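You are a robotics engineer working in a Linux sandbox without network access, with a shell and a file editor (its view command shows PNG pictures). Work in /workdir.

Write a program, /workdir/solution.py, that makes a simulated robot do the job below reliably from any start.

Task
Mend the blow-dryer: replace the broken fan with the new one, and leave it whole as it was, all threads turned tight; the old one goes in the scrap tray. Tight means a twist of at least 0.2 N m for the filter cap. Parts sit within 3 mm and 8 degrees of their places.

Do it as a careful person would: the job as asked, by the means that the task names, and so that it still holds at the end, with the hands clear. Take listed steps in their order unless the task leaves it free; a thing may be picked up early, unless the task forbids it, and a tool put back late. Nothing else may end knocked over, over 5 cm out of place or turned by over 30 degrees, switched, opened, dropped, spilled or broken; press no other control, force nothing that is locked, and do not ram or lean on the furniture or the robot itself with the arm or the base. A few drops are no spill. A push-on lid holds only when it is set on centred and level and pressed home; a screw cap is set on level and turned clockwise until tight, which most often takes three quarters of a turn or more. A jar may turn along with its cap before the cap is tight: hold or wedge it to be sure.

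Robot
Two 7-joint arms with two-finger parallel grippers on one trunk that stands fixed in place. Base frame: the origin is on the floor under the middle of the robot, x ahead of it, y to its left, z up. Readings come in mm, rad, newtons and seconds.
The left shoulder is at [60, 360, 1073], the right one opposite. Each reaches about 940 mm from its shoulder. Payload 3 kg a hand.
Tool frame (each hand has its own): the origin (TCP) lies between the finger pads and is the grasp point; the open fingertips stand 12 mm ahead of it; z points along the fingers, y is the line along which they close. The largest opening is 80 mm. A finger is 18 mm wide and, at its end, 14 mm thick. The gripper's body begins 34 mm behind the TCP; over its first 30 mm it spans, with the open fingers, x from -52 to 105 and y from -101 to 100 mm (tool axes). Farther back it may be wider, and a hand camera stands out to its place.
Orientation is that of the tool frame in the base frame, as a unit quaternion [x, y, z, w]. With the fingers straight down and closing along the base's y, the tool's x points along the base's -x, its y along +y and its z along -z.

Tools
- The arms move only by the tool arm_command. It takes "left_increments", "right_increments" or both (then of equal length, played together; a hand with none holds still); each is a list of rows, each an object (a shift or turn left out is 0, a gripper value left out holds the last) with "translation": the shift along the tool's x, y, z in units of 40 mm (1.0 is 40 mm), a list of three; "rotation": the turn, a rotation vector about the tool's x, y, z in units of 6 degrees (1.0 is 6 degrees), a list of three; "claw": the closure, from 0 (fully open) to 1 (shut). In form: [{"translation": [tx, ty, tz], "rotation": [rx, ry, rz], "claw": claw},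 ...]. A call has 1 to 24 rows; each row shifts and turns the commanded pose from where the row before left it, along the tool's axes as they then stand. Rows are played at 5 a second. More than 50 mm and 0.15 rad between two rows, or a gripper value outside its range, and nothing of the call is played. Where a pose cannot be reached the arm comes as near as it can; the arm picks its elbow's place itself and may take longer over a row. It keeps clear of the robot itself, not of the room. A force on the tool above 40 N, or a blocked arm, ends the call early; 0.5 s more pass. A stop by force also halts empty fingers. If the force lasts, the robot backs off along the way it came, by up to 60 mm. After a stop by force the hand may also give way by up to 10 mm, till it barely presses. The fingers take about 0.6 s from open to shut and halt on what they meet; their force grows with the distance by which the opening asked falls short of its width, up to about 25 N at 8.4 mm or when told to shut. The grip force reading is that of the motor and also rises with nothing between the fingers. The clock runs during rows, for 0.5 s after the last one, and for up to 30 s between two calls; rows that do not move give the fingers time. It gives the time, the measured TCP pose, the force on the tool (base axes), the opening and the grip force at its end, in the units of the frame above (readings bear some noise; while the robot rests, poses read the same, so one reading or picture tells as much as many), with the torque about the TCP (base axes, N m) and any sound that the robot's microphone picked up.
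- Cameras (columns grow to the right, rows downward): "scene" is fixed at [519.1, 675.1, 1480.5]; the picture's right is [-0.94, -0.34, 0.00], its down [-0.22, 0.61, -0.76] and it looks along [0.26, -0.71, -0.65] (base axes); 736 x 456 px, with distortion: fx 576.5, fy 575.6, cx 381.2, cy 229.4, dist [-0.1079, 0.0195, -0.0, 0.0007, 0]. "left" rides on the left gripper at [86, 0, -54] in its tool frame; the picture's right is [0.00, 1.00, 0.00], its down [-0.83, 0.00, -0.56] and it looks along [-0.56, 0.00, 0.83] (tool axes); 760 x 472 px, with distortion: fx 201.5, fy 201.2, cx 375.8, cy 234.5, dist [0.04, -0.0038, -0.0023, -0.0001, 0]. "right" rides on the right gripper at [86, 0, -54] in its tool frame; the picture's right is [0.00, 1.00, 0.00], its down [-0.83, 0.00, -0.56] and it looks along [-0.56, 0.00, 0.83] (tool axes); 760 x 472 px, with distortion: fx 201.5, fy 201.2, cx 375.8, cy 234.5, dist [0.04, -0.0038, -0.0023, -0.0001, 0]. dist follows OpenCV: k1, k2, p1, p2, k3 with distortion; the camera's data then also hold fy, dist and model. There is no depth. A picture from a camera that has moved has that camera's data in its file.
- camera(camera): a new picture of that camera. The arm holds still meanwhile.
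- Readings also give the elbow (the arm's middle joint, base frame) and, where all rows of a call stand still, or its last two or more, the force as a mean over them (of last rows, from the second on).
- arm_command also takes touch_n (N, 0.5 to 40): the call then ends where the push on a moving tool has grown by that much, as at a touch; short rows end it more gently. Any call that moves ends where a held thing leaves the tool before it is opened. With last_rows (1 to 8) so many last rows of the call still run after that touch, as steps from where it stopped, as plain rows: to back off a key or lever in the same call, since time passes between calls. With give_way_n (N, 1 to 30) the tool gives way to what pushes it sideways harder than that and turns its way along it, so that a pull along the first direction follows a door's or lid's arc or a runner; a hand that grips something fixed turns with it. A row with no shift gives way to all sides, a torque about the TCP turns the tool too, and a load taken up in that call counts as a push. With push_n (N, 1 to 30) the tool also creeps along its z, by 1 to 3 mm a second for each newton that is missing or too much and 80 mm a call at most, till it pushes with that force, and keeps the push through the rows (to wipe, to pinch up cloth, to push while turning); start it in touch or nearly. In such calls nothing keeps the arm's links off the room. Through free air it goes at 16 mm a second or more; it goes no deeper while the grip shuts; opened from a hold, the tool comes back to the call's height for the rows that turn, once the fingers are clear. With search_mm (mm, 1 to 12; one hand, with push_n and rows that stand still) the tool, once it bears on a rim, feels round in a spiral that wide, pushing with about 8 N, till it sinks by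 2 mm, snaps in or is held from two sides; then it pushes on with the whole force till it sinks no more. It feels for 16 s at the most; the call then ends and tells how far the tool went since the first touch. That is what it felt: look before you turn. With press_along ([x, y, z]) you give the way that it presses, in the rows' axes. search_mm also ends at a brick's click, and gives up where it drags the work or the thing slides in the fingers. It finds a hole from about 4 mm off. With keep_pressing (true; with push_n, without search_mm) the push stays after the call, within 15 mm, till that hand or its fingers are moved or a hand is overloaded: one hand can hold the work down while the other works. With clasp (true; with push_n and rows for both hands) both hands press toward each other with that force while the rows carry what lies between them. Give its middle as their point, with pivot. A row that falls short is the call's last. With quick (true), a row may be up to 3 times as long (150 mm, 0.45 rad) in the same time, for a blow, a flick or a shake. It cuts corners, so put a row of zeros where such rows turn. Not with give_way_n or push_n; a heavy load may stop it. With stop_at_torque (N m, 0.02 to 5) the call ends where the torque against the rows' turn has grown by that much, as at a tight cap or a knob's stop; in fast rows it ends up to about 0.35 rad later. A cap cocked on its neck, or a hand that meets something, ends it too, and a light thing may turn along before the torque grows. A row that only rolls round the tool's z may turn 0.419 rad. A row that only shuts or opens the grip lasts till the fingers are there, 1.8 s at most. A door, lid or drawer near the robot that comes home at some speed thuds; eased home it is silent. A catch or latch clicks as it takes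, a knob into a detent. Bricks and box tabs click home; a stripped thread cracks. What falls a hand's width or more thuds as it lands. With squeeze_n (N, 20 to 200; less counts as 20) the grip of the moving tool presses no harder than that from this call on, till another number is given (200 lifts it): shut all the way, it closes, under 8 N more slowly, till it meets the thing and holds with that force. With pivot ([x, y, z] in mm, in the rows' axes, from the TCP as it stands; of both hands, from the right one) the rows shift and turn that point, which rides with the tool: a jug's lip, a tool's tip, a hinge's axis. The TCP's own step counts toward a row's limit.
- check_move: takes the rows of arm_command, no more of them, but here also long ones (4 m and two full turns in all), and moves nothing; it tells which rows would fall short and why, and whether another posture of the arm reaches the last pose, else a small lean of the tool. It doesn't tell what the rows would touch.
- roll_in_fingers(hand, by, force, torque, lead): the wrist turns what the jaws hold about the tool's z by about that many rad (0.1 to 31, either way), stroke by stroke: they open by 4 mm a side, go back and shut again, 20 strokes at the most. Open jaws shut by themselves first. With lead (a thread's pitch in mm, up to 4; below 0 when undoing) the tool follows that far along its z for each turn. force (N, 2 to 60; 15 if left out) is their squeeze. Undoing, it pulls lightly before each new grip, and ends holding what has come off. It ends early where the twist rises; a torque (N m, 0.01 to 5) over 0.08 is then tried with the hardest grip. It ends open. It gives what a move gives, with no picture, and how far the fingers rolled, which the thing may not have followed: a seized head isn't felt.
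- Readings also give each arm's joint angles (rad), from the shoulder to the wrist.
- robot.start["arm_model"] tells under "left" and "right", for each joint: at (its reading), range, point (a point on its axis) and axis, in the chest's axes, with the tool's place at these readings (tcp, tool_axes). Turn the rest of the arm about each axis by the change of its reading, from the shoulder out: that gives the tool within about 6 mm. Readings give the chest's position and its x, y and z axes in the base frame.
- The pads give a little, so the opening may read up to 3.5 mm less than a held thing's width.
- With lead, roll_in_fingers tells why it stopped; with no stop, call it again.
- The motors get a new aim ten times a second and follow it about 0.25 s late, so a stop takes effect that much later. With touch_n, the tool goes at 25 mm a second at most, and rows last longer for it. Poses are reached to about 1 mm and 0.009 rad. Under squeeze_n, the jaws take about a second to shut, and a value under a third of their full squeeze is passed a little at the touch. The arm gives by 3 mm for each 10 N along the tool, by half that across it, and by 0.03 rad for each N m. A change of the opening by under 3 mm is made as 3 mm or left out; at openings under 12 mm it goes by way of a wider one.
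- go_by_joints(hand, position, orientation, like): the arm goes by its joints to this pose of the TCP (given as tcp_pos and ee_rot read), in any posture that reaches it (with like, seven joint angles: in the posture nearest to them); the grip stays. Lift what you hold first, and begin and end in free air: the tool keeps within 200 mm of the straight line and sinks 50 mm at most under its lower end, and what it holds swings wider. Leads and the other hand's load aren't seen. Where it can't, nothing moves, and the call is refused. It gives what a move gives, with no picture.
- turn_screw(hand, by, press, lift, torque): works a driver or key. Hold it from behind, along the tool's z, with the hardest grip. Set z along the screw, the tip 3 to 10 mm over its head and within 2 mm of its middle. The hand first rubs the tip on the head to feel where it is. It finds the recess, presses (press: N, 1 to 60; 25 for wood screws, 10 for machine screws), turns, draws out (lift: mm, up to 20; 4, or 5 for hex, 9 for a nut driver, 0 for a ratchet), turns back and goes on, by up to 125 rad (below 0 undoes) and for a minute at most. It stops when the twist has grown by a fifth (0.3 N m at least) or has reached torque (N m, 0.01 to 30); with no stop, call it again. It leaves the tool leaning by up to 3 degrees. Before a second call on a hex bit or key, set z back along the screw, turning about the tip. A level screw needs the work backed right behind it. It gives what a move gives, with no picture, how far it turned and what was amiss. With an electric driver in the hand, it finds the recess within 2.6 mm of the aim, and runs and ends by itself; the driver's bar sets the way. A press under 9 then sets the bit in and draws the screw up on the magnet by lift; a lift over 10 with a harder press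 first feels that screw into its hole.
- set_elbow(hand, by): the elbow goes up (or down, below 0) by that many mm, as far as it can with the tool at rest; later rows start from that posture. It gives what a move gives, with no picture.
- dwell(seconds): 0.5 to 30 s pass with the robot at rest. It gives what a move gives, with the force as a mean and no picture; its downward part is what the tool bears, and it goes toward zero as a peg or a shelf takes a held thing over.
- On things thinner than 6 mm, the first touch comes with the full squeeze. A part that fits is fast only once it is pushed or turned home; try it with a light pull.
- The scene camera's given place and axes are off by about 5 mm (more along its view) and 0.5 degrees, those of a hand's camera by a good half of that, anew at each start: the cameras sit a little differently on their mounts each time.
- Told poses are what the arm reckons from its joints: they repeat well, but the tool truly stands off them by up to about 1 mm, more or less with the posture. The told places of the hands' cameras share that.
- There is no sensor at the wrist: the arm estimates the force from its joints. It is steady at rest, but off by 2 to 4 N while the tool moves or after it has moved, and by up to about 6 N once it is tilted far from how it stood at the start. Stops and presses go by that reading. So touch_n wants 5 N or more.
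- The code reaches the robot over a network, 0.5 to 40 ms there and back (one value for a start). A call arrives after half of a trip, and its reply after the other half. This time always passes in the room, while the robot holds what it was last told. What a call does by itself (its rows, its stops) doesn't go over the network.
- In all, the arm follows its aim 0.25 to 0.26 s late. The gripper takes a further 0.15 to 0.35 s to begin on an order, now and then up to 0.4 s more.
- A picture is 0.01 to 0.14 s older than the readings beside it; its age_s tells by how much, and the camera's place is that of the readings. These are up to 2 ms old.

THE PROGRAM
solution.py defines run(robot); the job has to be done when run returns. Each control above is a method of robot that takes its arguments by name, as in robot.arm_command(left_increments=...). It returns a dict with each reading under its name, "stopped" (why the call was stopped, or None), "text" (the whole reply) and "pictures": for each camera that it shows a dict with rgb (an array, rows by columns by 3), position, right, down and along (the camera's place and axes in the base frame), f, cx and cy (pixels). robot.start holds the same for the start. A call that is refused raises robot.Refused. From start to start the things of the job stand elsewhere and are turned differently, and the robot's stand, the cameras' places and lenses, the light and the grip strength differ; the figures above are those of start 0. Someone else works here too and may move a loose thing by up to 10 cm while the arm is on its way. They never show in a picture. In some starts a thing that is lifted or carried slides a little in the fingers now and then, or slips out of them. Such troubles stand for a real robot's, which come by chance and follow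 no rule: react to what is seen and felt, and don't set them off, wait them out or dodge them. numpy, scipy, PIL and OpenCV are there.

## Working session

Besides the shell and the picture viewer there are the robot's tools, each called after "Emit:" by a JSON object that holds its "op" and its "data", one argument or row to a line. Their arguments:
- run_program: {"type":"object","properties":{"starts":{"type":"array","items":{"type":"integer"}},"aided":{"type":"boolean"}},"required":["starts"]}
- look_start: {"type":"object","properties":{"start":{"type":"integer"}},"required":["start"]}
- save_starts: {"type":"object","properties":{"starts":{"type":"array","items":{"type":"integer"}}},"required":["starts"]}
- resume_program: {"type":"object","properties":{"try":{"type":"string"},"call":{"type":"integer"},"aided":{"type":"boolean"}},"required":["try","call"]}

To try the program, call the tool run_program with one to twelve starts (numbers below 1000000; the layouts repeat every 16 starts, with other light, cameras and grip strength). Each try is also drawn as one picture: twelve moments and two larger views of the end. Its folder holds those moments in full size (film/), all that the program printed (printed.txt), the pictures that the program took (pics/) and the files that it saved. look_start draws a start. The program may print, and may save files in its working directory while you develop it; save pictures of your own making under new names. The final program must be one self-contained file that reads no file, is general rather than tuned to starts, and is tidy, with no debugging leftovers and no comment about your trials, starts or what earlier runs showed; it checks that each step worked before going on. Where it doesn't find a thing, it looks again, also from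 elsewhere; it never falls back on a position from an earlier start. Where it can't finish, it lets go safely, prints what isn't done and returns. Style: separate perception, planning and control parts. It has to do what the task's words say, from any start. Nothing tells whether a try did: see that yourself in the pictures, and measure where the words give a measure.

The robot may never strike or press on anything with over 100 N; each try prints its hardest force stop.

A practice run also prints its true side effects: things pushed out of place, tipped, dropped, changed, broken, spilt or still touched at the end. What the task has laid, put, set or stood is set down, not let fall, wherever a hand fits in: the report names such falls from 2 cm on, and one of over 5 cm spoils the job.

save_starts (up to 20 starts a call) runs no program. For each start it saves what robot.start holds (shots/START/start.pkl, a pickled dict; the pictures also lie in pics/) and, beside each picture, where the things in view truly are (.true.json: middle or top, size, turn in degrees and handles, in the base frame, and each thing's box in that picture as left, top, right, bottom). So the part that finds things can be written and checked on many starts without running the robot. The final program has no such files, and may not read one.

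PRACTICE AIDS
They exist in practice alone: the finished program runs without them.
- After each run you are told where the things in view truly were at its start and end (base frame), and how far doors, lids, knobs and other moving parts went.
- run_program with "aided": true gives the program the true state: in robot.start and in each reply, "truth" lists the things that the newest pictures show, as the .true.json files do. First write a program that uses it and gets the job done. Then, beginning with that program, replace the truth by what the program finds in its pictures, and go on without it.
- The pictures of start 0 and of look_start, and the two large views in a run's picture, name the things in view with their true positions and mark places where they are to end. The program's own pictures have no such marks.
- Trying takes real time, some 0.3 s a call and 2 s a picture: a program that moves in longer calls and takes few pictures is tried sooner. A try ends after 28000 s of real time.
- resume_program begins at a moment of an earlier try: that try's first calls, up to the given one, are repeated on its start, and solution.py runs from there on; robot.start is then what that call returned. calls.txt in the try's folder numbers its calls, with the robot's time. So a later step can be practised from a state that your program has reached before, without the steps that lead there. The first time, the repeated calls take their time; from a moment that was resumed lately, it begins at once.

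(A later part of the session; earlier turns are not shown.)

Emit:
{"op": "run_program", "data": {
  "starts": [1,2,4,5,6,7,8,9],
  "aided": true
}}

```text
start 1: the program ran to its end; ended at 678 s after 411 calls; force stops 0; side effects: none; picture: runs/029_start1/film.png
truly, at the start (base frame, mm): new fan middle [709.0, 174.0, 752.0], turned -117.0 degrees; filter cap middle [728.0, 12.0, 884.0], turned -25.0 degrees; scrap tray top [758.0, -118.0, 744.0], turned -90.0 degrees; little pot middle [613.0, -256.0, 753.0], turned -90.0 degrees; little funnel middle [703.0, -216.0, 762.0], turned -90.0 degrees; little pot middle [613.0, -336.0, 753.0], turned -90.0 degrees; square lotion bottle middle [708.0, -283.0, 779.0], turned -82.0 degrees; cord inlet middle [596.0, 255.0, 750.0], turned -90.0 degrees; capacitor middle [588.0, 335.0, 750.0], turned -90.0 degrees; blow-dryer body middle [750.0, 58.0, 813.0], turned -25.0 degrees; square shampoo bottle middle [788.0, -216.0, 779.0], turned -82.0 degrees; scrap tray middle [758.0, -118.0, 753.0], turned -90.0 degrees; top shell middle [730.0, 298.0, 763.0], turned -90.0 degrees; square spray bottle middle [788.0, -283.0, 779.0], turned -82.0 degrees; switch block middle [596.0, 407.0, 750.0], turned -90.0 degrees; cold shot button middle [666.0, 407.0, 750.0], turned -90.0 degrees
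truly, at the end (base frame, mm): lint basket middle [728.0, 13.0, 883.0], turned -9.0 degrees; filter cap middle [728.0, 12.0, 884.0], turned -36.0 degrees; broken fan middle [755.0, -115.0, 756.0], turned -105.0 degrees; scrap tray top [759.0, -118.0, 744.0], turned -90.0 degrees; capacitor middle [588.0, 335.0, 750.0], turned -90.0 degrees; little pot middle [613.0, -336.0, 753.0], turned -90.0 degrees; cord inlet middle [596.0, 255.0, 750.0], turned -90.0 degrees; little pot middle [613.0, -256.0, 753.0], turned -90.0 degrees; pot lid middle [613.0, -506.0, 746.0], turned -90.0 degrees; cold shot button middle [666.0, 407.0, 750.0], turned -90.0 degrees; square lotion bottle middle [708.0, -283.0, 779.0], turned -82.0 degrees; bottom shell middle [690.0, 493.0, 771.0], turned -90.0 degrees; kit caddy middle [738.0, -421.0, 754.0], turned -90.0 degrees; little funnel middle [703.0, -216.0, 762.0], turned -90.0 degrees; top shell middle [730.0, 298.0, 763.0], turned -90.0 degrees; bottle cap middle [708.0, -556.0, 748.0], turned -90.0 degrees
Trying again, because the lint basket slipped out of the fingers.
Trying again, because the lint basket slipped out of the fingers.
Trying again, because the left arm did not get through: stopped in row 1 (left hand): the held thing left the tool; the commanded pose is now the measured one.
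Trying again, because the filter cap slipped out of the fingers.
The blow-dryer is mended.

start 2: the program ran to its end; ended at 586 s after 358 calls; force stops 0; side effects: none; picture: runs/029_start2/film.png
truly, at the start (base frame, mm): new fan middle [791.0, 228.0, 752.0], turned -83.0 degrees; filter cap middle [728.0, 62.0, 884.0], turned -25.0 degrees; scrap tray top [758.0, -68.0, 744.0], turned -90.0 degrees; cord inlet middle [596.0, 305.0, 750.0], turned -90.0 degrees; little funnel middle [703.0, -166.0, 762.0], turned -90.0 degrees; little pot middle [613.0, -206.0, 753.0], turned -90.0 degrees; capacitor middle [588.0, 385.0, 750.0], turned -90.0 degrees; square lotion bottle middle [708.0, -233.0, 779.0], turned -82.0 degrees; blow-dryer body middle [750.0, 108.0, 813.0], turned -25.0 degrees; little pot middle [613.0, -286.0, 753.0], turned -90.0 degrees; square shampoo bottle middle [788.0, -166.0, 779.0], turned -82.0 degrees; switch block middle [596.0, 457.0, 750.0], turned -90.0 degrees; scrap tray middle [758.0, -68.0, 753.0], turned -90.0 degrees; top shell middle [730.0, 348.0, 763.0], turned -90.0 degrees; square spray bottle middle [788.0, -233.0, 779.0], turned -82.0 degrees; cold shot button middle [666.0, 457.0, 750.0], turned -90.0 degrees
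truly, at the end (base frame, mm): lint basket middle [728.0, 63.0, 883.0], turned -25.0 degrees; filter cap middle [728.0, 63.0, 884.0], turned -28.0 degrees; broken fan middle [758.0, -69.0, 756.0], turned -114.0 degrees; scrap tray top [759.0, -68.0, 744.0], turned -90.0 degrees; capacitor middle [588.0, 385.0, 750.0], turned -90.0 degrees; cord inlet middle [596.0, 305.0, 750.0], turned -90.0 degrees; pot lid middle [613.0, -456.0, 746.0], turned -90.0 degrees; little pot middle [613.0, -286.0, 753.0], turned -90.0 degrees; cold shot button middle [666.0, 457.0, 750.0], turned -90.0 degrees; little pot middle [613.0, -206.0, 753.0], turned -90.0 degrees; square lotion bottle middle [708.0, -233.0, 779.0], turned -82.0 degrees; kit caddy middle [738.0, -371.0, 754.0], turned -90.0 degrees; bottle cap middle [708.0, -506.0, 748.0], turned -90.0 degrees; top shell middle [730.0, 348.0, 763.0], turned -90.0 degrees; bottom shell middle [690.0, 543.0, 771.0], turned -90.0 degrees; little funnel middle [703.0, -166.0, 762.0], turned -90.0 degrees
Trying again, because the lint basket slipped out of the fingers.
Trying again, because the lint basket slipped out of the fingers.
Trying again, because the lint basket is not where it was.
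Trying again, because the lint basket is not where it was.
Trying again, because the lint basket has slid in the fingers.
The blow-dryer is mended.

start 4: the program ran to its end; ended at 414 s after 241 calls; force stops 0; side effects: none; picture: runs/029_start4/film.png
truly, at the start (base frame, mm): lint basket middle [728.0, -38.0, 883.0], turned -25.0 degrees; new fan middle [594.0, 69.0, 752.0], turned -91.0 degrees; filter cap middle [728.0, -38.0, 884.0], turned -25.0 degrees; scrap tray top [758.0, -168.0, 744.0], turned -90.0 degrees; capacitor middle [588.0, 285.0, 750.0], turned -90.0 degrees; cord inlet middle [596.0, 205.0, 750.0], turned -90.0 degrees; top shell middle [730.0, 248.0, 763.0], turned -90.0 degrees; cold shot button middle [666.0, 357.0, 750.0], turned -90.0 degrees; switch block middle [596.0, 357.0, 750.0], turned -90.0 degrees; bottom shell middle [690.0, 443.0, 771.0], turned -90.0 degrees; blow-dryer body middle [750.0, 8.0, 813.0], turned -25.0 degrees; little pot middle [613.0, -306.0, 753.0], turned -90.0 degrees; travel dryer leaflet middle [935.0, 445.0, 873.0], turned -90.0 degrees; little funnel middle [703.0, -266.0, 762.0], turned -90.0 degrees; little pot middle [613.0, -386.0, 753.0], turned -90.0 degrees
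truly, at the end (base frame, mm): lint basket middle [729.0, -38.0, 883.0], turned -25.0 degrees; new fan middle [728.0, -38.0, 883.0], turned -77.0 degrees; filter cap middle [728.0, -38.0, 884.0], turned 155.0 degrees; broken fan middle [753.0, -165.0, 756.0], turned -113.0 degrees; scrap tray top [758.0, -168.0, 744.0], turned -90.0 degrees; switch block middle [596.0, 357.0, 750.0], turned -90.0 degrees; little pot middle [613.0, -386.0, 753.0], turned -90.0 degrees; capacitor middle [588.0, 285.0, 750.0], turned -90.0 degrees; little pot middle [613.0, -306.0, 753.0], turned -90.0 degrees; cold shot button middle [666.0, 357.0, 750.0], turned -90.0 degrees; square lotion bottle middle [708.0, -333.0, 779.0], turned -82.0 degrees; cord inlet middle [596.0, 205.0, 750.0], turned -90.0 degrees; bottom shell middle [690.0, 443.0, 771.0], turned -90.0 degrees; pot lid middle [613.0, -556.0, 746.0], turned -90.0 degrees; little funnel middle [703.0, -266.0, 762.0], turned -90.0 degrees; mouth grille middle [682.0, 570.0, 761.0], turned 0.0 degrees
Trying again, because the filter cap slipped out of the fingers.
The blow-dryer is mended.

start 5: the program ran to its end; ended at 385 s after 217 calls; force stops 0; side effects: none; picture: runs/029_start5/film.png
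truly, at the start (base frame, mm): new fan middle [646.0, 103.0, 752.0], turned -80.0 degrees; filter cap middle [778.0, 62.0, 884.0], turned -25.0 degrees; scrap tray top [808.0, -68.0, 744.0], turned -90.0 degrees; cord inlet middle [646.0, 305.0, 750.0], turned -90.0 degrees; blow-dryer body middle [800.0, 108.0, 813.0], turned -25.0 degrees; capacitor middle [638.0, 385.0, 750.0], turned -90.0 degrees; top shell middle [780.0, 348.0, 763.0], turned -90.0 degrees; switch block middle [646.0, 457.0, 750.0], turned -90.0 degrees; little pot middle [663.0, -206.0, 753.0], turned -90.0 degrees; little pot middle [663.0, -286.0, 753.0], turned -90.0 degrees; cold shot button middle [716.0, 457.0, 750.0], turned -90.0 degrees; square lotion bottle middle [758.0, -233.0, 779.0], turned -82.0 degrees; little funnel middle [753.0, -166.0, 762.0], turned -90.0 degrees
truly, at the end (base frame, mm): lint basket middle [778.0, 62.0, 883.0], turned -26.0 degrees; filter cap middle [778.0, 62.0, 884.0], turned -27.0 degrees; broken fan middle [786.0, -64.0, 756.0], turned -115.0 degrees; scrap tray top [808.0, -68.0, 744.0], turned -90.0 degrees; capacitor middle [638.0, 385.0, 750.0], turned -90.0 degrees; cord inlet middle [646.0, 305.0, 750.0], turned -90.0 degrees; pot lid middle [663.0, -456.0, 746.0], turned -90.0 degrees; little pot middle [663.0, -286.0, 753.0], turned -90.0 degrees; little pot middle [663.0, -206.0, 753.0], turned -90.0 degrees; cold shot button middle [716.0, 457.0, 750.0], turned -90.0 degrees; square lotion bottle middle [758.0, -233.0, 779.0], turned -82.0 degrees; kit caddy middle [788.0, -371.0, 754.0], turned -90.0 degrees; bottle cap middle [758.0, -506.0, 748.0], turned -90.0 degrees; bottom shell middle [740.0, 543.0, 771.0], turned -90.0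 degrees; top shell middle [780.0, 348.0, 763.0], turned -90.0 degrees; little funnel middle [753.0, -166.0, 762.0], turned -90.0 degrees
Trying again, because the lint basket slipped out of the fingers.
The blow-dryer is mended.

start 6: the program ran to its end; ended at 460 s after 278 calls; force stops 0; side effects: none; picture: runs/029_start6/film.png
truly, at the start (base frame, mm): new fan middle [574.0, 135.0, 752.0], turned -119.0 degrees; filter cap middle [728.0, 12.0, 884.0], turned -25.0 degrees; scrap tray top [758.0, -118.0, 744.0], turned -90.0 degrees; little funnel middle [703.0, -216.0, 762.0], turned -90.0 degrees; square lotion bottle middle [708.0, -283.0, 779.0], turned -82.0 degrees; little pot middle [613.0, -256.0, 753.0], turned -90.0 degrees; cord inlet middle [596.0, 255.0, 750.0], turned -90.0 degrees; square shampoo bottle middle [788.0, -216.0, 779.0], turned -82.0 degrees; square spray bottle middle [788.0, -283.0, 779.0], turned -82.0 degrees; little pot middle [613.0, -336.0, 753.0], turned -90.0 degrees; capacitor middle [588.0, 335.0, 750.0], turned -90.0 degrees; scrap tray middle [758.0, -118.0, 753.0], turned -90.0 degrees; blow-dryer body middle [750.0, 58.0, 813.0], turned -25.0 degrees; kit caddy middle [738.0, -421.0, 754.0], turned -90.0 degrees; switch block middle [596.0, 407.0, 750.0], turned -90.0 degrees; top shell middle [730.0, 298.0, 763.0], turned -90.0 degrees
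truly, at the end (base frame, mm): lint basket middle [728.0, 12.0, 883.0], turned -25.0 degrees; filter cap middle [728.0, 12.0, 884.0], turned -31.0 degrees; broken fan middle [755.0, -118.0, 756.0], turned -103.0 degrees; scrap tray top [758.0, -118.0, 744.0], turned -90.0 degrees; capacitor middle [588.0, 335.0, 750.0], turned -90.0 degrees; switch block middle [596.0, 407.0, 750.0], turned -90.0 degrees; little pot middle [613.0, -336.0, 753.0], turned -90.0 degrees; cord inlet middle [596.0, 255.0, 750.0], turned -90.0 degrees; little pot middle [613.0, -256.0, 753.0], turned -90.0 degrees; pot lid middle [613.0, -506.0, 746.0], turned -90.0 degrees; cold shot button middle [666.0, 406.0, 750.0], turned -90.0 degrees; square lotion bottle middle [708.0, -283.0, 779.0], turned -82.0 degrees; bottom shell middle [690.0, 493.0, 771.0], turned -90.0 degrees; kit caddy middle [738.0, -421.0, 754.0], turned -90.0 degrees; little funnel middle [703.0, -216.0, 762.0], turned -90.0 degrees; top shell middle [730.0, 298.0, 763.0], turned -90.0 degrees
Trying again, because the filter cap slipped out of the fingers.
Trying again, because the filter cap has to be gripped anew.
The blow-dryer is mended.

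start 7: the program ran to its end; ended at 390 s after 218 calls; force stops 0; side effects: none; picture: runs/029_start7/film.png
truly, at the start (base frame, mm): lint basket middle [728.0, 12.0, 883.0], turned -25.0 degrees; new fan middle [739.0, 185.0, 752.0], turned -92.0 degrees; filter cap middle [728.0, 12.0, 884.0], turned -25.0 degrees; scrap tray top [758.0, -118.0, 744.0], turned -90.0 degrees; square lotion bottle middle [708.0, -283.0, 779.0], turned -82.0 degrees; little pot middle [613.0, -256.0, 753.0], turned -90.0 degrees; little funnel middle [703.0, -216.0, 762.0], turned -90.0 degrees; little pot middle [613.0, -336.0, 753.0], turned -90.0 degrees; square spray bottle middle [788.0, -283.0, 779.0], turned -82.0 degrees; cord inlet middle [596.0, 255.0, 750.0], turned -90.0 degrees; square shampoo bottle middle [788.0, -216.0, 779.0], turned -82.0 degrees; capacitor middle [588.0, 335.0, 750.0], turned -90.0 degrees; kit caddy middle [738.0, -421.0, 754.0], turned -90.0 degrees; scrap tray middle [758.0, -118.0, 753.0], turned -90.0 degrees; switch block middle [596.0, 407.0, 750.0], turned -90.0 degrees; pot lid middle [613.0, -506.0, 746.0], turned -90.0 degrees
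truly, at the end (base frame, mm): lint basket middle [728.0, 12.0, 883.0], turned -25.0 degrees; filter cap middle [728.0, 12.0, 884.0], turned -27.0 degrees; broken fan middle [755.0, -117.0, 756.0], turned -115.0 degrees; scrap tray top [759.0, -118.0, 744.0], turned -90.0 degrees; capacitor middle [588.0, 335.0, 750.0], turned -90.0 degrees; little pot middle [613.0, -336.0, 753.0], turned -90.0 degrees; cord inlet middle [596.0, 255.0, 750.0], turned -90.0 degrees; little pot middle [613.0, -256.0, 753.0], turned -90.0 degrees; cold shot button middle [666.0, 406.0, 750.0], turned -90.0 degrees; pot lid middle [613.0, -506.0, 746.0], turned -90.0 degrees; square lotion bottle middle [708.0, -283.0, 779.0], turned -82.0 degrees; bottom shell middle [690.0, 493.0, 771.0], turned -90.0 degrees; kit caddy middle [738.0, -421.0, 754.0], turned -90.0 degrees; little funnel middle [703.0, -216.0, 762.0], turned -90.0 degrees; top shell middle [730.0, 298.0, 763.0], turned -90.0 degrees; bottle cap middle [708.0, -556.0, 748.0], turned -90.0 degrees
Trying again, because the filter cap slipped out of the fingers.
The blow-dryer is mended.

start 8: the program ran to its end; ended at 486 s after 294 calls; force stops 0; side effects: none; picture: runs/029_start8/film.png
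truly, at the start (base frame, mm): new fan middle [618.0, 129.0, 752.0], turned -77.0 degrees; filter cap middle [728.0, 12.0, 884.0], turned -25.0 degrees; scrap tray top [758.0, -118.0, 744.0], turned -90.0 degrees; little pot middle [613.0, -256.0, 753.0], turned -90.0 degrees; cord inlet middle [596.0, 255.0, 750.0], turned -90.0 degrees; capacitor middle [588.0, 335.0, 750.0], turned -90.0 degrees; little pot middle [613.0, -336.0, 753.0], turned -90.0 degrees; little funnel middle [703.0, -216.0, 762.0], turned -90.0 degrees; square lotion bottle middle [708.0, -283.0, 779.0], turned -82.0 degrees; blow-dryer body middle [750.0, 58.0, 813.0], turned -25.0 degrees; top shell middle [730.0, 298.0, 763.0], turned -90.0 degrees; switch block middle [596.0, 407.0, 750.0], turned -90.0 degrees; cold shot button middle [666.0, 406.0, 750.0], turned -90.0 degrees; square shampoo bottle middle [788.0, -216.0, 779.0], turned -82.0 degrees; square spray bottle middle [788.0, -283.0, 779.0], turned -82.0 degrees; scrap tray middle [758.0, -118.0, 753.0], turned -90.0 degrees
truly, at the end (base frame, mm): lint basket middle [728.0, 12.0, 883.0], turned -25.0 degrees; filter cap middle [727.0, 13.0, 884.0], turned -88.0 degrees; broken fan middle [755.0, -117.0, 756.0], turned -105.0 degrees; scrap tray top [759.0, -118.0, 744.0], turned -90.0 degrees; capacitor middle [588.0, 335.0, 750.0], turned -90.0 degrees; little pot middle [613.0, -336.0, 753.0], turned -90.0 degrees; cord inlet middle [596.0, 255.0, 750.0], turned -90.0 degrees; little pot middle [613.0, -256.0, 753.0], turned -90.0 degrees; pot lid middle [613.0, -506.0, 746.0], turned -90.0 degrees; cold shot button middle [666.0, 406.0, 750.0], turned -90.0 degrees; square lotion bottle middle [708.0, -283.0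, 779.0], turned -82.0 degrees; bottom shell middle [690.0, 493.0, 771.0], turned -90.0 degrees; kit caddy middle [738.0, -421.0, 754.0], turned -90.0 degrees; little funnel middle [703.0, -216.0, 762.0], turned -90.0 degrees; top shell middle [730.0, 298.0, 763.0], turned -90.0 degrees; bottle cap middle [708.0, -556.0, 748.0], turned -90.0 degrees
Trying again, because the filter cap slipped out of the fingers.
The blow-dryer is mended.

start 9: the program ran to its end; ended at 476 s after 283 calls; force stops 0; side effects: none; picture: runs/029_start9/film.png
truly, at the start (base frame, mm): new fan middle [645.0, 60.0, 752.0], turned -91.0 degrees; filter cap middle [728.0, 12.0, 884.0], turned -25.0 degrees; scrap tray top [758.0, -118.0, 744.0], turned -90.0 degrees; square lotion bottle middle [708.0, -283.0, 779.0], turned -82.0 degrees; cord inlet middle [596.0, 255.0, 750.0], turned -90.0 degrees; little funnel middle [703.0, -216.0, 762.0], turned -90.0 degrees; little pot middle [613.0, -256.0, 753.0], turned -90.0 degrees; little pot middle [613.0, -336.0, 753.0], turned -90.0 degrees; capacitor middle [588.0, 335.0, 750.0], turned -90.0 degrees; square spray bottle middle [788.0, -283.0, 779.0], turned -82.0 degrees; square shampoo bottle middle [788.0, -216.0, 779.0], turned -82.0 degrees; switch block middle [596.0, 407.0, 750.0], turned -90.0 degrees; blow-dryer body middle [750.0, 58.0, 813.0], turned -25.0 degrees; kit caddy middle [738.0, -421.0, 754.0], turned -90.0 degrees; scrap tray middle [758.0, -118.0, 753.0], turned -90.0 degrees; top shell middle [730.0, 298.0, 763.0], turned -90.0 degrees
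truly, at the end (base frame, mm): lint basket middle [728.0, 12.0, 883.0], turned -26.0 degrees; filter cap middle [728.0, 12.0, 884.0], turned -28.0 degrees; broken fan middle [757.0, -119.0, 756.0], turned -116.0 degrees; scrap tray top [759.0, -118.0, 744.0], turned -90.0 degrees; capacitor middle [588.0, 335.0, 750.0], turned -90.0 degrees; little pot middle [613.0, -336.0, 753.0], turned -90.0 degrees; cord inlet middle [596.0, 255.0, 750.0], turned -90.0 degrees; little pot middle [613.0, -256.0, 753.0], turned -90.0 degrees; pot lid middle [613.0, -506.0, 746.0], turned -90.0 degrees; cold shot button middle [666.0, 406.0, 750.0], turned -90.0 degrees; square lotion bottle middle [708.0, -283.0, 779.0], turned -82.0 degrees; bottom shell middle [690.0, 493.0, 771.0], turned -90.0 degrees; kit caddy middle [738.0, -421.0, 754.0], turned -90.0 degrees; little funnel middle [703.0, -216.0, 762.0], turned -90.0 degrees; top shell middle [730.0, 298.0, 763.0], turned -90.0 degrees; bottle cap middle [708.0, -556.0, 748.0], turned -90.0 degrees
Trying again, because the new fan has slid in the fingers.
Trying again, because the filter cap slipped out of the fingers.
The blow-dryer is mended.
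```

```bash
cd /workdir; for s in 1 2; do echo == $s; grep "THROW\|TROUBLE\|find_cup\|plan_grasp\|left the tool\|thud\|find_held\|find_standing lint\|inhand.*lint\|find_seated.*None" runs/029_start$s/log.txt | sed -e "s/np.int64//g; s/np.float64//g; s/Pose(point=array//; s/'size': [^]]*]//; s/'name': '[a-z ]*', //; s/the commanded pose is now the measured one//; s/'foot.*//" | cut -c1-190; done; for s in 4 5 6 7 8 9; do echo == $s;  grep "THROW\|find_cup\|slid" runs/029_start$s/log.txt | sed -e "s/'size': [^]]*]//; s/'name': '[a-z ]*', //; s/'foot.*//; s/Lie(middle=array//"| cut -c1-170; done
```

```text
== 1
63 find_standing lint basket [626.6 -46.9 738.7] err [-0.4  1.1 -1.3] tilt 0 q 0.39 0.0s
106 plan_grasp new fan -> ('left', ([707.6, 176.7, 764.2]), yaw=-80, lean=0))
122 find_held new fan [ 0.5  0.6 25.2] ref [-0.1  0.  25.2] q 0.31 0.0s
144 plan_grasp lint basket -> ('left', ([626.6, -46.9, 767.2]), yaw=0, lean=0))
146 find_standing lint basket [625.4 -47.  738.7] err [-1.6  1.  -1.3] tilt 0 q 0.38 0.0s
149 find_standing lint basket [626.4 -47.  738.7] err [-0.6  1.  -1.3] tilt 0 q 0.34 0.0s
159 THROW lint basket [-69.2 -39.5 213.3]
160    | puton-insert-lint ['heard: thud'] left [727.4  12.5 951.8] F[-0.5 -0.1  0.8]
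161 TROUBLE the lint basket slipped out of the fingers
169 find_seated lint basket None TRUTH [656. -36. 740.] tilt 180 q 0.15 0.3s
175 find_seated lint basket None TRUTH [656. -36. 740.] tilt 180 q 0.13 0.4s
181 find_seated lint basket None TRUTH [656. -36. 740.] tilt 180 q 0.12 0.4s
195 find_cup lint basket Lie(middle=array([654.9, -34.8, 758. ]), tilt=180, yaw=180) TRUE {'centre': [656.0, -36.0, 759.0], , 'yaw': -97.0, 'tilt': 180, 
208 find_cup lint basket Lie(middle=array([655.2, -35.4, 758. ]), tilt=180, yaw=180) TRUE {'centre': [656.0, -36.0, 759.0], , 'yaw': -97.0, 'tilt': 180, 
209 plan_grasp lint basket -> ('right', ([652.2, -37.1, 765.2]), yaw=(30), lean=25))
232 find_cup lint basket Lie(middle=array([618.8, -86.2, 761.7]), tilt=90, yaw=130) TRUE {'centre': [619.0, -86.0, 763.0], , 'yaw': -142.0, 'tilt': 90, 
233 plan_grasp lint basket -> ('right', ([615.2, -81.8, 767.4]), yaw=(130), lean=-45))
261 find_cup lint basket Lie(middle=array([619.1, -48.9, 758. ]), tilt=0, yaw=0) TRUE {'centre': [620.0, -49.0, 759.0], , 'yaw': 141.0, 'tilt': 0, 
263 plan_grasp lint basket -> ('left', ([619.1, -48.9, 767.2]), yaw=0, lean=0))
265 find_standing lint basket [617.4 -48.5 738.7] err [-2.6  0.5 -1.3] tilt 0 q 0.37 0.1s
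268 find_standing lint basket [618.9 -48.8 738.7] err [-1.1  0.2 -1.3] tilt 0 q 0.32 0.0s
275 TROUBLE the lint basket slipped out of the fingers
276    | recover-lint ['stopped in row 1 (left hand): the held thing left the tool; '] left [618.6 -48.4 810.3] F[-1.4 -0.9  0.5]
276 TROUBLE the left arm did not get through: stopped in row 1 (left hand): the held thing left the tool; 
292 find_cup lint basket Lie(middle=array([617.5, -43.4, 758. ]), tilt=0, yaw=0) TRUE {'centre': [618.0, -44.0, 759.0], , 'yaw': 150.0, 'tilt': 0, 
305 find_cup lint basket Lie(middle=array([617.5, -43.4, 758. ]), tilt=0, yaw=0) TRUE {'centre': [618.0, -44.0, 759.0], , 'yaw': 150.0, 'tilt': 0, 
307 plan_grasp lint basket -> ('left', ([617.5, -43.4, 767.2]), yaw=0, lean=0))
309 find_standing lint basket [616.3 -43.1 738.7] err [-1.7  0.9 -1.3] tilt 0 q 0.36 0.0s
312 find_standing lint basket [588.2 -80.6 738.7] err [ 7.2 10.4 -1.3] tilt 0 q 0.23 0.1s
313 plan_grasp lint basket -> ('left', ([588.2, -80.6, 767.2]), yaw=0, lean=0))
315 find_standing lint basket [ 563.7 -109.7  738.7] err [-2.3  1.3 -1.3] tilt 0 q 0.35 0.1s
316 plan_grasp lint basket -> ('left', ([ 563.7, -109.7,  767.2]), yaw=0, lean=0))
318 find_standing lint basket [ 563.6 -109.5  738.7] err [-2.4  1.5 -1.3] tilt 0 q 0.39 0.1s
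321 find_standing lint basket [ 565.3 -109.5  738.7] err [-0.7  1.5 -1.3] tilt 0 q 0.38 0.1s
330    inhand puton-insert-lint [0.6 0.3 8.2] tilt 0 gap 44.9
330 find_held lint basket [-0.2  0.2 27.6] ref [ 0.5  0.  28.5] q 0.35 0.2s
341 plan_grasp filter cap -> ('left', ([627.4,  93.1, 775.7]), yaw=0, lean=0))
354    | puton-filter ['stopped in row 3 (left hand): the held thing left the tool; '] left [627.2  92.6 814.4] F[-0.3 -0.5  1.2]
354 TROUBLE the filter cap slipped out of the fingers
370 find_cup filter cap Lie(middle=array([625.8,  80.8, 764.7]), tilt=0, yaw=0) TRUE {'centre': [627.0, 79.0, 766.0], , 'yaw': -36.0, 'tilt': 0, 
382 find_cup filter cap Lie(middle=array([625.9,  80.3, 764.7]), tilt=0, yaw=0) TRUE {'centre': [627.0, 79.0, 766.0], , 'yaw': -36.0, 'tilt': 0, 
383 plan_grasp filter cap -> ('left', ([625.9,  80.3, 775.7]), yaw=0, lean=0))
398 find_held filter cap [-0.1  0.1 35.9] ref [-0.1  0.  37. ] q 0.41 0.1s
== 2
57    | setaside-takeoff-liftoff-lint ['stopped in row 5 (left hand): the held thing left the tool; '] left [728.4  62.6 938. ] F[-2.3  0.7  0.2]
57 TROUBLE the lint basket slipped out of the fingers
82 THROW lint basket [-24.3 -16.1 229.1]
83    | setaside-unload-setdown-lint ['heard: thud'] left [652.6  10.8 969.5] F[-1.6  1.1  0.2]
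84 TROUBLE the lint basket slipped out of the fingers
100 find_cup lint basket Lie(middle=array([666.4,  17.2, 758.8]), tilt=0, yaw=0) TRUE {'centre': [665.0, 18.0, 759.0], , 'yaw': -24.0, 'tilt': 0, 
112 find_cup lint basket Lie(middle=array([665.6,  18.9, 758.8]), tilt=0, yaw=0) TRUE {'centre': [665.0, 18.0, 759.0], , 'yaw': -24.0, 'tilt': 0, 
155 plan_grasp new fan -> ('left', ([791.3, 227.3, 766.4]), yaw=35, lean=-10))
167 find_held new fan [-4.   0.1 26.6] ref [-4.6 -0.  26.5] q 0.33 0.0s
185 plan_grasp lint basket -> ('left', ([665.6,  18.9, 770.9]), yaw=25, lean=30))
187 find_standing lint basket [665.5  18.7 739.5] err [ 0.5  0.7 -0.5] tilt 0 q 0.38 0.0s
190 find_standing lint basket None TRUTH [665.  18. 740.] tilt 0 q 0.38 0.0s
190 TROUBLE the lint basket is not where it was
206 find_cup lint basket Lie(middle=array([666.5,  17.6, 758.8]), tilt=0, yaw=0) TRUE {'centre': [665.0, 18.0, 759.0], , 'yaw': -24.0, 'tilt': 0, 
218 find_cup lint basket Lie(middle=array([665.3,  18.4, 758.8]), tilt=0, yaw=0) TRUE {'centre': [665.0, 18.0, 759.0], , 'yaw': -24.0, 'tilt': 0, 
219 plan_grasp lint basket -> ('left', ([665.3,  18.4, 770.9]), yaw=25, lean=30))
222 find_standing lint basket [665.2  19.  739.5] err [ 0.2  1.  -0.5] tilt 0 q 0.39 0.0s
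225 find_standing lint basket None TRUTH [665.  18. 740.] tilt 0 q 0.39 0.0s
225 TROUBLE the lint basket is not where it was
241 find_cup lint basket Lie(middle=array([666. ,  17.4, 758.8]), tilt=0, yaw=0) TRUE {'centre': [665.0, 18.0, 759.0], , 'yaw': -24.0, 'tilt': 0, 
253 find_cup lint basket Lie(middle=array([665.2,  18.5, 758.8]), tilt=0, yaw=0) TRUE {'centre': [665.0, 18.0, 759.0], , 'yaw': -24.0, 'tilt': 0, 
254 plan_grasp lint basket -> ('left', ([665.2,  18.5, 770.9]), yaw=20, lean=30))
257 find_standing lint basket [665.5  18.5 739.5] err [ 0.5  0.5 -0.5] tilt 0 q 0.37 0.1s
260 find_standing lint basket [664.8  18.2 739.5] err [-0.2  0.2 -0.5] tilt 0 q 0.38 0.1s
268    inhand puton-insert-lint [ 6.1 -0.3 10.2] tilt 0 gap 45.2
268 find_held lint basket [10.1  0.5 22.7] ref [15.8 -0.  27.8] q 0.23 0.2s
268 TROUBLE the lint basket has slid in the fingers
290 find_cup lint basket Lie(middle=array([628.2,  -9.2, 758.8]), tilt=0, yaw=0) TRUE {'centre': [627.0, -9.0, 759.0], , 'yaw': -44.0, 'tilt': 0, 
303 find_cup lint basket Lie(middle=array([626.9,  -7.9, 758.8]), tilt=0, yaw=0) TRUE {'centre': [627.0, -9.0, 759.0], , 'yaw': -44.0, 'tilt': 0, 
305 plan_grasp lint basket -> ('left', ([626.9,  -7.9, 768. ]), yaw=0, lean=0))
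307 find_standing lint basket [626.9  -8.7 739.5] err [-0.1  0.3 -0.5] tilt 0 q 0.40 0.1s
310 find_standing lint basket [626.7  -8.3 739.5] err [-0.3  0.7 -0.5] tilt 0 q 0.39 0.1s
317    inhand puton-insert-lint [-0.3 -0.2  8.7] tilt 0 gap 45.2
317 find_held lint basket [ 0.6  0.1 27. ] ref [-0.4  0.  28.1] q 0.35 0.2s
331 plan_grasp filter cap -> ('left', ([637.6, 162.6, 776.5]), yaw=0, lean=0))
346 find_held filter cap [ 0.2  0.1 35.9] ref [-0.3 -0.  36.6] q 0.47 0.1s
== 4
44 THROW filter cap [-99.9 -60.4 198.1]
62 find_cup filter cap ([627.8, -97.8, 765.5]), tilt=0, yaw=0) TRUE {'centre': [628.0, -98.0, 766.0], , 'yaw': 154.0, 'tilt': 0, 
74 find_cup filter cap ([627.7, -98.3, 765.5]), tilt=0, yaw=0) TRUE {'centre': [628.0, -98.0, 766.0], , 'yaw': 154.0, 'tilt': 0, 
== 5
57 THROW lint basket [-69.2 119.5 161.2]
75 find_cup lint basket ([708.3, 183.4, 758.6]), tilt=0, yaw=0) TRUE {'centre': [710.0, 182.0, 759.0], , 'yaw': -25.0, 'tilt': 0, 
87 find_cup lint basket ([710. , 182.7, 758.6]), tilt=0, yaw=0) TRUE {'centre': [710.0, 182.0, 759.0], , 'yaw': -25.0, 'tilt': 0, 
== 6
38 THROW filter cap [-63.6 -38.  230.2]
56 find_cup filter cap ([657.7, -32.6, 766. ]), tilt=0, yaw=0) TRUE {'centre': [657.0, -32.0, 766.0], , 'yaw': -4.0, 'tilt': 0, 
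69 find_cup filter cap ([656.7, -32.4, 766. ]), tilt=0, yaw=0) TRUE {'centre': [657.0, -32.0, 766.0], , 'yaw': -4.0, 'tilt': 0, 
238 find_cup filter cap ([637.9, 111.7, 766. ]), tilt=0, yaw=0) TRUE {'centre': [637.0, 113.0, 766.0], , 'yaw': -29.0, 'tilt': 0, 
250 find_cup filter cap ([636.1, 113. , 766. ]), tilt=0, yaw=0) TRUE {'centre': [637.0, 113.0, 766.0], , 'yaw': -29.0, 'tilt': 0, 
== 7
39 THROW filter cap [-89.5  99.8 133.9]
57 find_cup filter cap ([638.4, 110.9, 765.3]), tilt=0, yaw=0) TRUE {'centre': [638.0, 112.0, 766.0], , 'yaw': -26.0, 'tilt': 0, 
69 find_cup filter cap ([637.8, 111.4, 765.3]), tilt=0, yaw=0) TRUE {'centre': [638.0, 112.0, 766.0], , 'yaw': -26.0, 'tilt': 0, 
== 8
182 THROW filter cap [-99.8 -62.5 230.1]
218 find_cup filter cap ([651.7,  51.9, 768.9]), tilt=90, yaw=170) TRUE {'centre': [651.0, 52.0, 770.0], , 'yaw': 79.0, 'tilt': 90, 
230 find_cup filter cap ([650.4,  51.2, 768.9]), tilt=90, yaw=170) TRUE {'centre': [651.0, 52.0, 770.0], , 'yaw': 79.0, 'tilt': 90, 
260 find_cup filter cap ([632.7, -49.1, 765.4]), tilt=0, yaw=0) TRUE {'centre': [633.0, -49.0, 766.0], , 'yaw': -86.0, 'tilt': 0, 
== 9
123 TROUBLE the new fan has slid in the fingers
222 THROW filter cap [-99.9 -59.9 153. ]
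240 find_cup filter cap ([628.6, -48.8, 765.7]), tilt=0, yaw=0) TRUE {'centre': [629.0, -49.0, 766.0], , 'yaw': -26.0, 'tilt': 0, 
253 find_cup filter cap ([628.6, -48.1, 765.7]), tilt=0, yaw=0) TRUE {'centre': [629.0, -49.0, 766.0], , 'yaw': -26.0, 'tilt': 0, 
```

```bash
cd /workdir; ls; ls dev src; wc -l src/*.py
```

```text
dev
pics
runs
shots
solution.py
src
src_ctx3
src_ctx4
start0
dev:
build.sh
cal0.py
cal1.py
cal2.py
cal3.py
cal4.py
cam.py
col1.py
col2.py
col3.py
cross.py
data.py
ds.py
env.py
exp_leaf.py
fal1.py
fal2.py
fal3.py
fal4.py
fal5.py
fal6.py
fit0.py
fit1.py
job0.py
kin.py
lib.py
mounts.pkl
or1.py
ov0.png
ov1.png
ov1.py
ov2.png
ov2.py
ov3.png
overview.py
pf1.py
pf2.py
pf3.py
plan0.py
plan1.py
plan2.py
plan3.py
scenes.pkl
spy.py
summ.py
sv1.py
t_drop.py
t_loose.py
t_tip.py
tune1.py
tune2.py
v.png
view.py
x1.py
x2.py
x3.py
x4.py
x5.py
x6.py
x7.py
x8.py
x9.py

src:
a_head.py
b0_scene.py
b1_view.py
b2_survey.py
b3_parts.py
c_plan.py
d_ctrl.py
e_job.py
   75 src/a_head.py
   67 src/b0_scene.py
  243 src/b1_view.py
  171 src/b2_survey.py
  133 src/b3_parts.py
  315 src/c_plan.py
  179 src/d_ctrl.py
  390 src/e_job.py
 1573 total
```

```bash
cd /workdir; cat src/a_head.py src/b0_scene.py src/d_ctrl.py
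```

```text
"""Replace the broken fan of a blow-dryer that stands nose-down in its stand.

Filter cap and lint basket come off and wait on the mat, the old fan goes in the scrap tray, the new
one is pressed on, and basket and cap go back. Lengths are in mm, in the base frame unless stated.
"""
import itertools
from collections import Counter
from dataclasses import dataclass, field, replace
from functools import cached_property

import cv2
import numpy as np
from scipy import ndimage, optimize
from scipy.spatial.transform import Rotation

UP = np.array([0.0, 0.0, 1.0])


@dataclass(frozen=True)
class Part:
    """A round part. Heights count from its foot, the seat's from the bench."""
    name: str
    radius: float
    height: float
    seat: float
    grip_width: float
    tips_above_foot: float

    def middle_height(self, tilt):
        """How high its middle is when it touches the bench at a tilt."""
        a = np.radians(tilt)
        return self.radius * abs(np.sin(a)) + self.height / 2 * abs(np.cos(a))


CAP = Part("filter cap", 29.5, 52.0, 118.0, 58.5, 25.0)
BASKET = Part("lint basket", 23.0, 38.5, 124.0, 45.4, 16.5)
OLD_FAN = Part("broken fan", 19.5, 24.0, 131.0, 13.0, 13.5)
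NEW_FAN = Part("new fan", 19.5, 24.0, 131.0, 13.0, 13.5)

THREAD_PITCH, THREAD_LENGTH = 3.0, 6.0
HANDLE_TOP, MOTOR_TOP, SHAFT_TIP = 105.0, 130.0, 146.0
TRAY_HALF, TRAY_RIM, TRAY_FLOOR = 50.0, 26.0, 4.0
LOW_CLUTTER = 42.0
FULL_OPENING = 80.0


class Trouble(Exception):
    """A step could not be done."""


def unit(v):
    return v / np.linalg.norm(v, axis=-1, keepdims=True)


def turn(axis, degrees):
    return Rotation.from_euler(axis, degrees, degrees=True).as_matrix()


def heading(degrees):
    a = np.radians(degrees)
    return np.stack([np.cos(a), np.sin(a), np.zeros_like(a)], -1)


def attitude(yaw, lean=0.0, spin=0.0):
    """Fingers down with the camera behind them as seen along yaw; lean tips the fingers forward."""
    return turn("z", yaw) @ np.diag([-1.0, 1.0, -1.0]) @ turn("y", -lean) @ turn("z", spin)


def at_height(point, z):
    return np.array([point[0], point[1], z], float)


def lattice(*axes):
    return np.stack(np.meshgrid(*axes, indexing="ij"), -1).reshape(-1, len(axes))



@dataclass(frozen=True)
class Plane:
    point: np.ndarray
    normal: np.ndarray

    def distance(self, points):
        return (points - self.point) @ self.normal


@dataclass(frozen=True)
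class Lie:
    """How a part rests: its middle, how far its top is tilted from upright, and toward which heading."""
    middle: np.ndarray
    tilt: float = 0.0
    yaw: float = 0.0

    @property
    def axes(self):
        return turn("z", self.yaw) @ turn("y", self.tilt)

    def foot(self, part):
        return self.middle - part.height / 2 * self.axes[:, 2]


@dataclass
class Scene:
    """What is known of the bench. Places are those of a thing's foot."""
    axis: np.ndarray
    handle: float
    target: np.ndarray = None
    tray: np.ndarray = None
    tray_yaw: float = 0.0
    backdrop: Plane = None
    mat: np.ndarray = None
    bare_spots: np.ndarray = None
    clutter: np.ndarray = None
    low_clutter: np.ndarray = None
    lying: dict = field(default_factory=dict)
    turned: Counter = field(default_factory=Counter)
    fitted: list = field(default_factory=lambda: [OLD_FAN, BASKET, CAP])

    @property
    def bench(self):
        return self.axis[2]

    @property
    def dryer_height(self):
        return max([SHAFT_TIP] + [part.seat + part.height for part in self.fitted])

    def seat(self, part):
        return self.axis + part.seat * UP

    def inside_mat(self, points):
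        """How far points lie inside the mat's border; below zero they are outside."""
        middles = (self.mat + np.roll(self.mat, 1, axis=0)) / 2
        inward = unit(self.mat.mean(0) - middles)
        return (points[..., :2] @ inward.T - (middles * inward).sum(1)).min(-1)

    def in_tray(self, foot):
        return np.abs((foot - self.tray) @ turn("z", self.tray_yaw))[:2].max() < TRAY_HALF - 10

    def has_room(self, feet, part):
        """Where a part could stand: before the sheet and beside the dryer's stand."""
        return ((self.backdrop.distance(feet) > 0.7 * part.radius)
                & (np.linalg.norm((feet - self.axis)[..., :2], axis=-1) > 28 + part.radius))

# ---------------------------------------------------------------------------------------------
# Control
# ---------------------------------------------------------------------------------------------

class Lost(Trouble):
    """A part is not where it was thought to be, in the fingers or near a point."""

    def __init__(self, message, point):
        super().__init__(message)
        self.point = point


class Missing(Trouble):
    """A part is nowhere to be found."""


class Link:
    """The robot and its newest readings."""

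    def __init__(self, robot):
        self.robot = robot
        self.reading = robot.start

    def call(self, control, **arguments):
        try:
            self.reading = getattr(self.robot, control)(**arguments)
        except self.robot.Refused as refusal:
            raise Trouble(f"{control} was refused: {refusal}") from None
        return self.reading

    def heard(self, sound):
        return any(line.startswith("heard") and sound in line for line in self.reading["text"].splitlines())


class Hand:
    """One arm with its gripper and camera."""

    def __init__(self, link, side):
        self.link, self.side = link, side
        self.mount = None
        self.holding = None
        self.grip = None

    def read(self, name):
        return np.array(self.link.reading[f"{self.side}_{name}"], float)

    @property
    def point(self):
        return self.read("tcp_pos")

    @property
    def axes(self):
        return Rotation.from_quat(self.read("ee_rot")).as_matrix()

    @property
    def gap(self):
        return float(self.read("finger_gap"))

    @property
    def lift_force(self):
        return self.read("wrist_force")[2]

    @property
    def pose(self):
        axes = self.axes
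        yaw = np.degrees(np.arctan2(-axes[0, 1], axes[1, 1]))
        wrist = np.degrees(self.read("joint angles")[6] - 0.45) * (1 if self.side == "left" else -1)
        yaw += 360 * round((wrist - yaw) / 360)
        return Pose(self.point, yaw, np.degrees(np.arctan2(axes[:, 2] @ heading(yaw), -axes[2, 2])))

    def rows_along(self, path, step=40.0, turn_step=7.5):
        rows, last = [], self.pose
        point, axes = self.point, self.axes
        for goal in path:
            swing = np.hypot(goal.yaw - last.yaw, goal.lean - last.lean)
            count = max(1, int(np.ceil(max(np.linalg.norm(goal.point - last.point) / step, swing / turn_step))))
            for share in np.arange(1, count + 1) / count:
                next_point = last.point + share * (goal.point - last.point)
                next_axes = attitude(last.yaw + share * (goal.yaw - last.yaw),
                                     last.lean + share * (goal.lean - last.lean))
                rotation = Rotation.from_matrix(axes.T @ next_axes).as_rotvec(degrees=True)
                rows.append({"translation": (axes.T @ (next_point - point) / 40).tolist(),
                             "rotation": (rotation / 6).tolist()})
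                point, axes = next_point, next_axes
            last = goal
        return rows

    def command(self, rows, **options):
        """Play rows. Returns why they were cut short, or None."""
        for first in range(0, len(rows), 24):
            reply = self.link.call("arm_command", **{f"{self.side}_increments": rows[first:first + 24]}, **options)
            self.check_hold()
            if reply["stopped"]:
                return reply["stopped"]
        return None

    def check_hold(self):
        part = self.holding
        if part and (self.gap < part.grip_width - 5 or "left the tool" in (self.link.reading["stopped"] or "")):
            self.holding = None
            raise Lost(f"the {part.name} slipped out of the fingers", self.point)

    def can_follow(self, *path):
        rows = self.rows_along(path, step=120.0, turn_step=40.0)
        reply = self.link.robot.check_move(**{f"{self.side}_increments": rows})
        return "every row is in reach" in reply["text"]

    def move(self, *path, step=40.0):
        stopped = self.command(self.rows_along(path, step))
        if stopped and np.linalg.norm(self.point - path[-1].point) > 6:
            raise Trouble(f"the {self.side} arm did not get through: {stopped}")

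    def settle(self, pose, within=0.35):
        """Move to a pose, and correct until the readings agree with it sideways."""
        self.move(pose, step=20.0)
        for _ in range(4):
            if np.linalg.norm((self.point - pose.point)[:2]) <= within:
                break
            self.move(pose)

    def path_over(self, pose, height):
        """Up to a safe height, across, and no farther down than that."""
        now = self.pose
        rise = [within_reach(self.side, now.lifted_to(height), 0.0)] if now.point[2] < height - 3 else []
        return rise + [within_reach(self.side, pose.lifted_to(max(height, pose.point[2])), 0.0)]

    def lower(self, pose, step=5.0, force=6.0):
        """Go gently toward a pose. Returns whether something was touched on the way."""
        return bool(self.command(self.rows_along([pose], step), touch_n=force))

    def touch_down(self, pose):
        """Go down until the load bears. A touch above the pose counts only if it is felt there again."""
        for _ in range(4):
            before = self.point[2]
            touched = self.lower(pose.shifted(-10 * UP), step=4.0)
            if not touched or self.point[2] < pose.point[2] + 2 or self.point[2] > before - 3:
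                return

    def shift(self, by, step=20.0, **options):
        """Shift the commanded pose, which keeps whatever push the hand already has."""
        count = max(1, int(np.ceil(np.linalg.norm(by) / step)))
        return self.command([{"translation": (self.axes.T @ by / count / 40).tolist()}] * count, **options)

    def open(self, opening=FULL_OPENING):
        self.holding = None
        self.command([{"claw": 1 - opening / FULL_OPENING}])

    def take(self, part, pose, leeway=2.0):
        """Come down round a part and shut the fingers on it."""
        self.open(approach_opening(part))
        self.settle(pose.shifted((part.height - part.tips_above_foot + 10) * UP))
        if self.lower(pose, force=8.0) and self.point[2] > pose.point[2] + leeway:
            raise Trouble(f"the fingers met something on the way to the {part.name}")
        self.command([{"claw": 1.0}])
        if abs(self.gap - part.grip_width) > leeway + 0.5:
            self.open(approach_opening(part))
            raise Lost(f"the fingers did not get hold of the {part.name}", self.point)
        self.holding, self.grip = part, pose

    def let_go(self, opening, rise):
        self.open(opening)
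        self.move(within_reach(self.side, self.pose.shifted(rise * UP), -3.0), step=15.0)

    def screw(self, way, torque, goal):
        """Turn what the fingers hold along its thread. Returns whether that ended with the goal's words."""
        self.holding = None
        for _ in range(3):
            stopped = self.link.call("roll_in_fingers", hand=self.side, by=16 * way, force=25, torque=torque,
                                     lead=THREAD_PITCH * way)["stopped"]
            if stopped:
                return goal in stopped
        return False

    def look(self):
        picture = self.link.robot.camera(camera=self.side)["pictures"][self.side]
        if self.mount is None and self.gap > FULL_OPENING - 5:
            self.mount = calibrated_mount(View(picture, self.point, self.axes, self.gap))
        return View(picture, self.point, self.axes, self.gap, self.mount)
```

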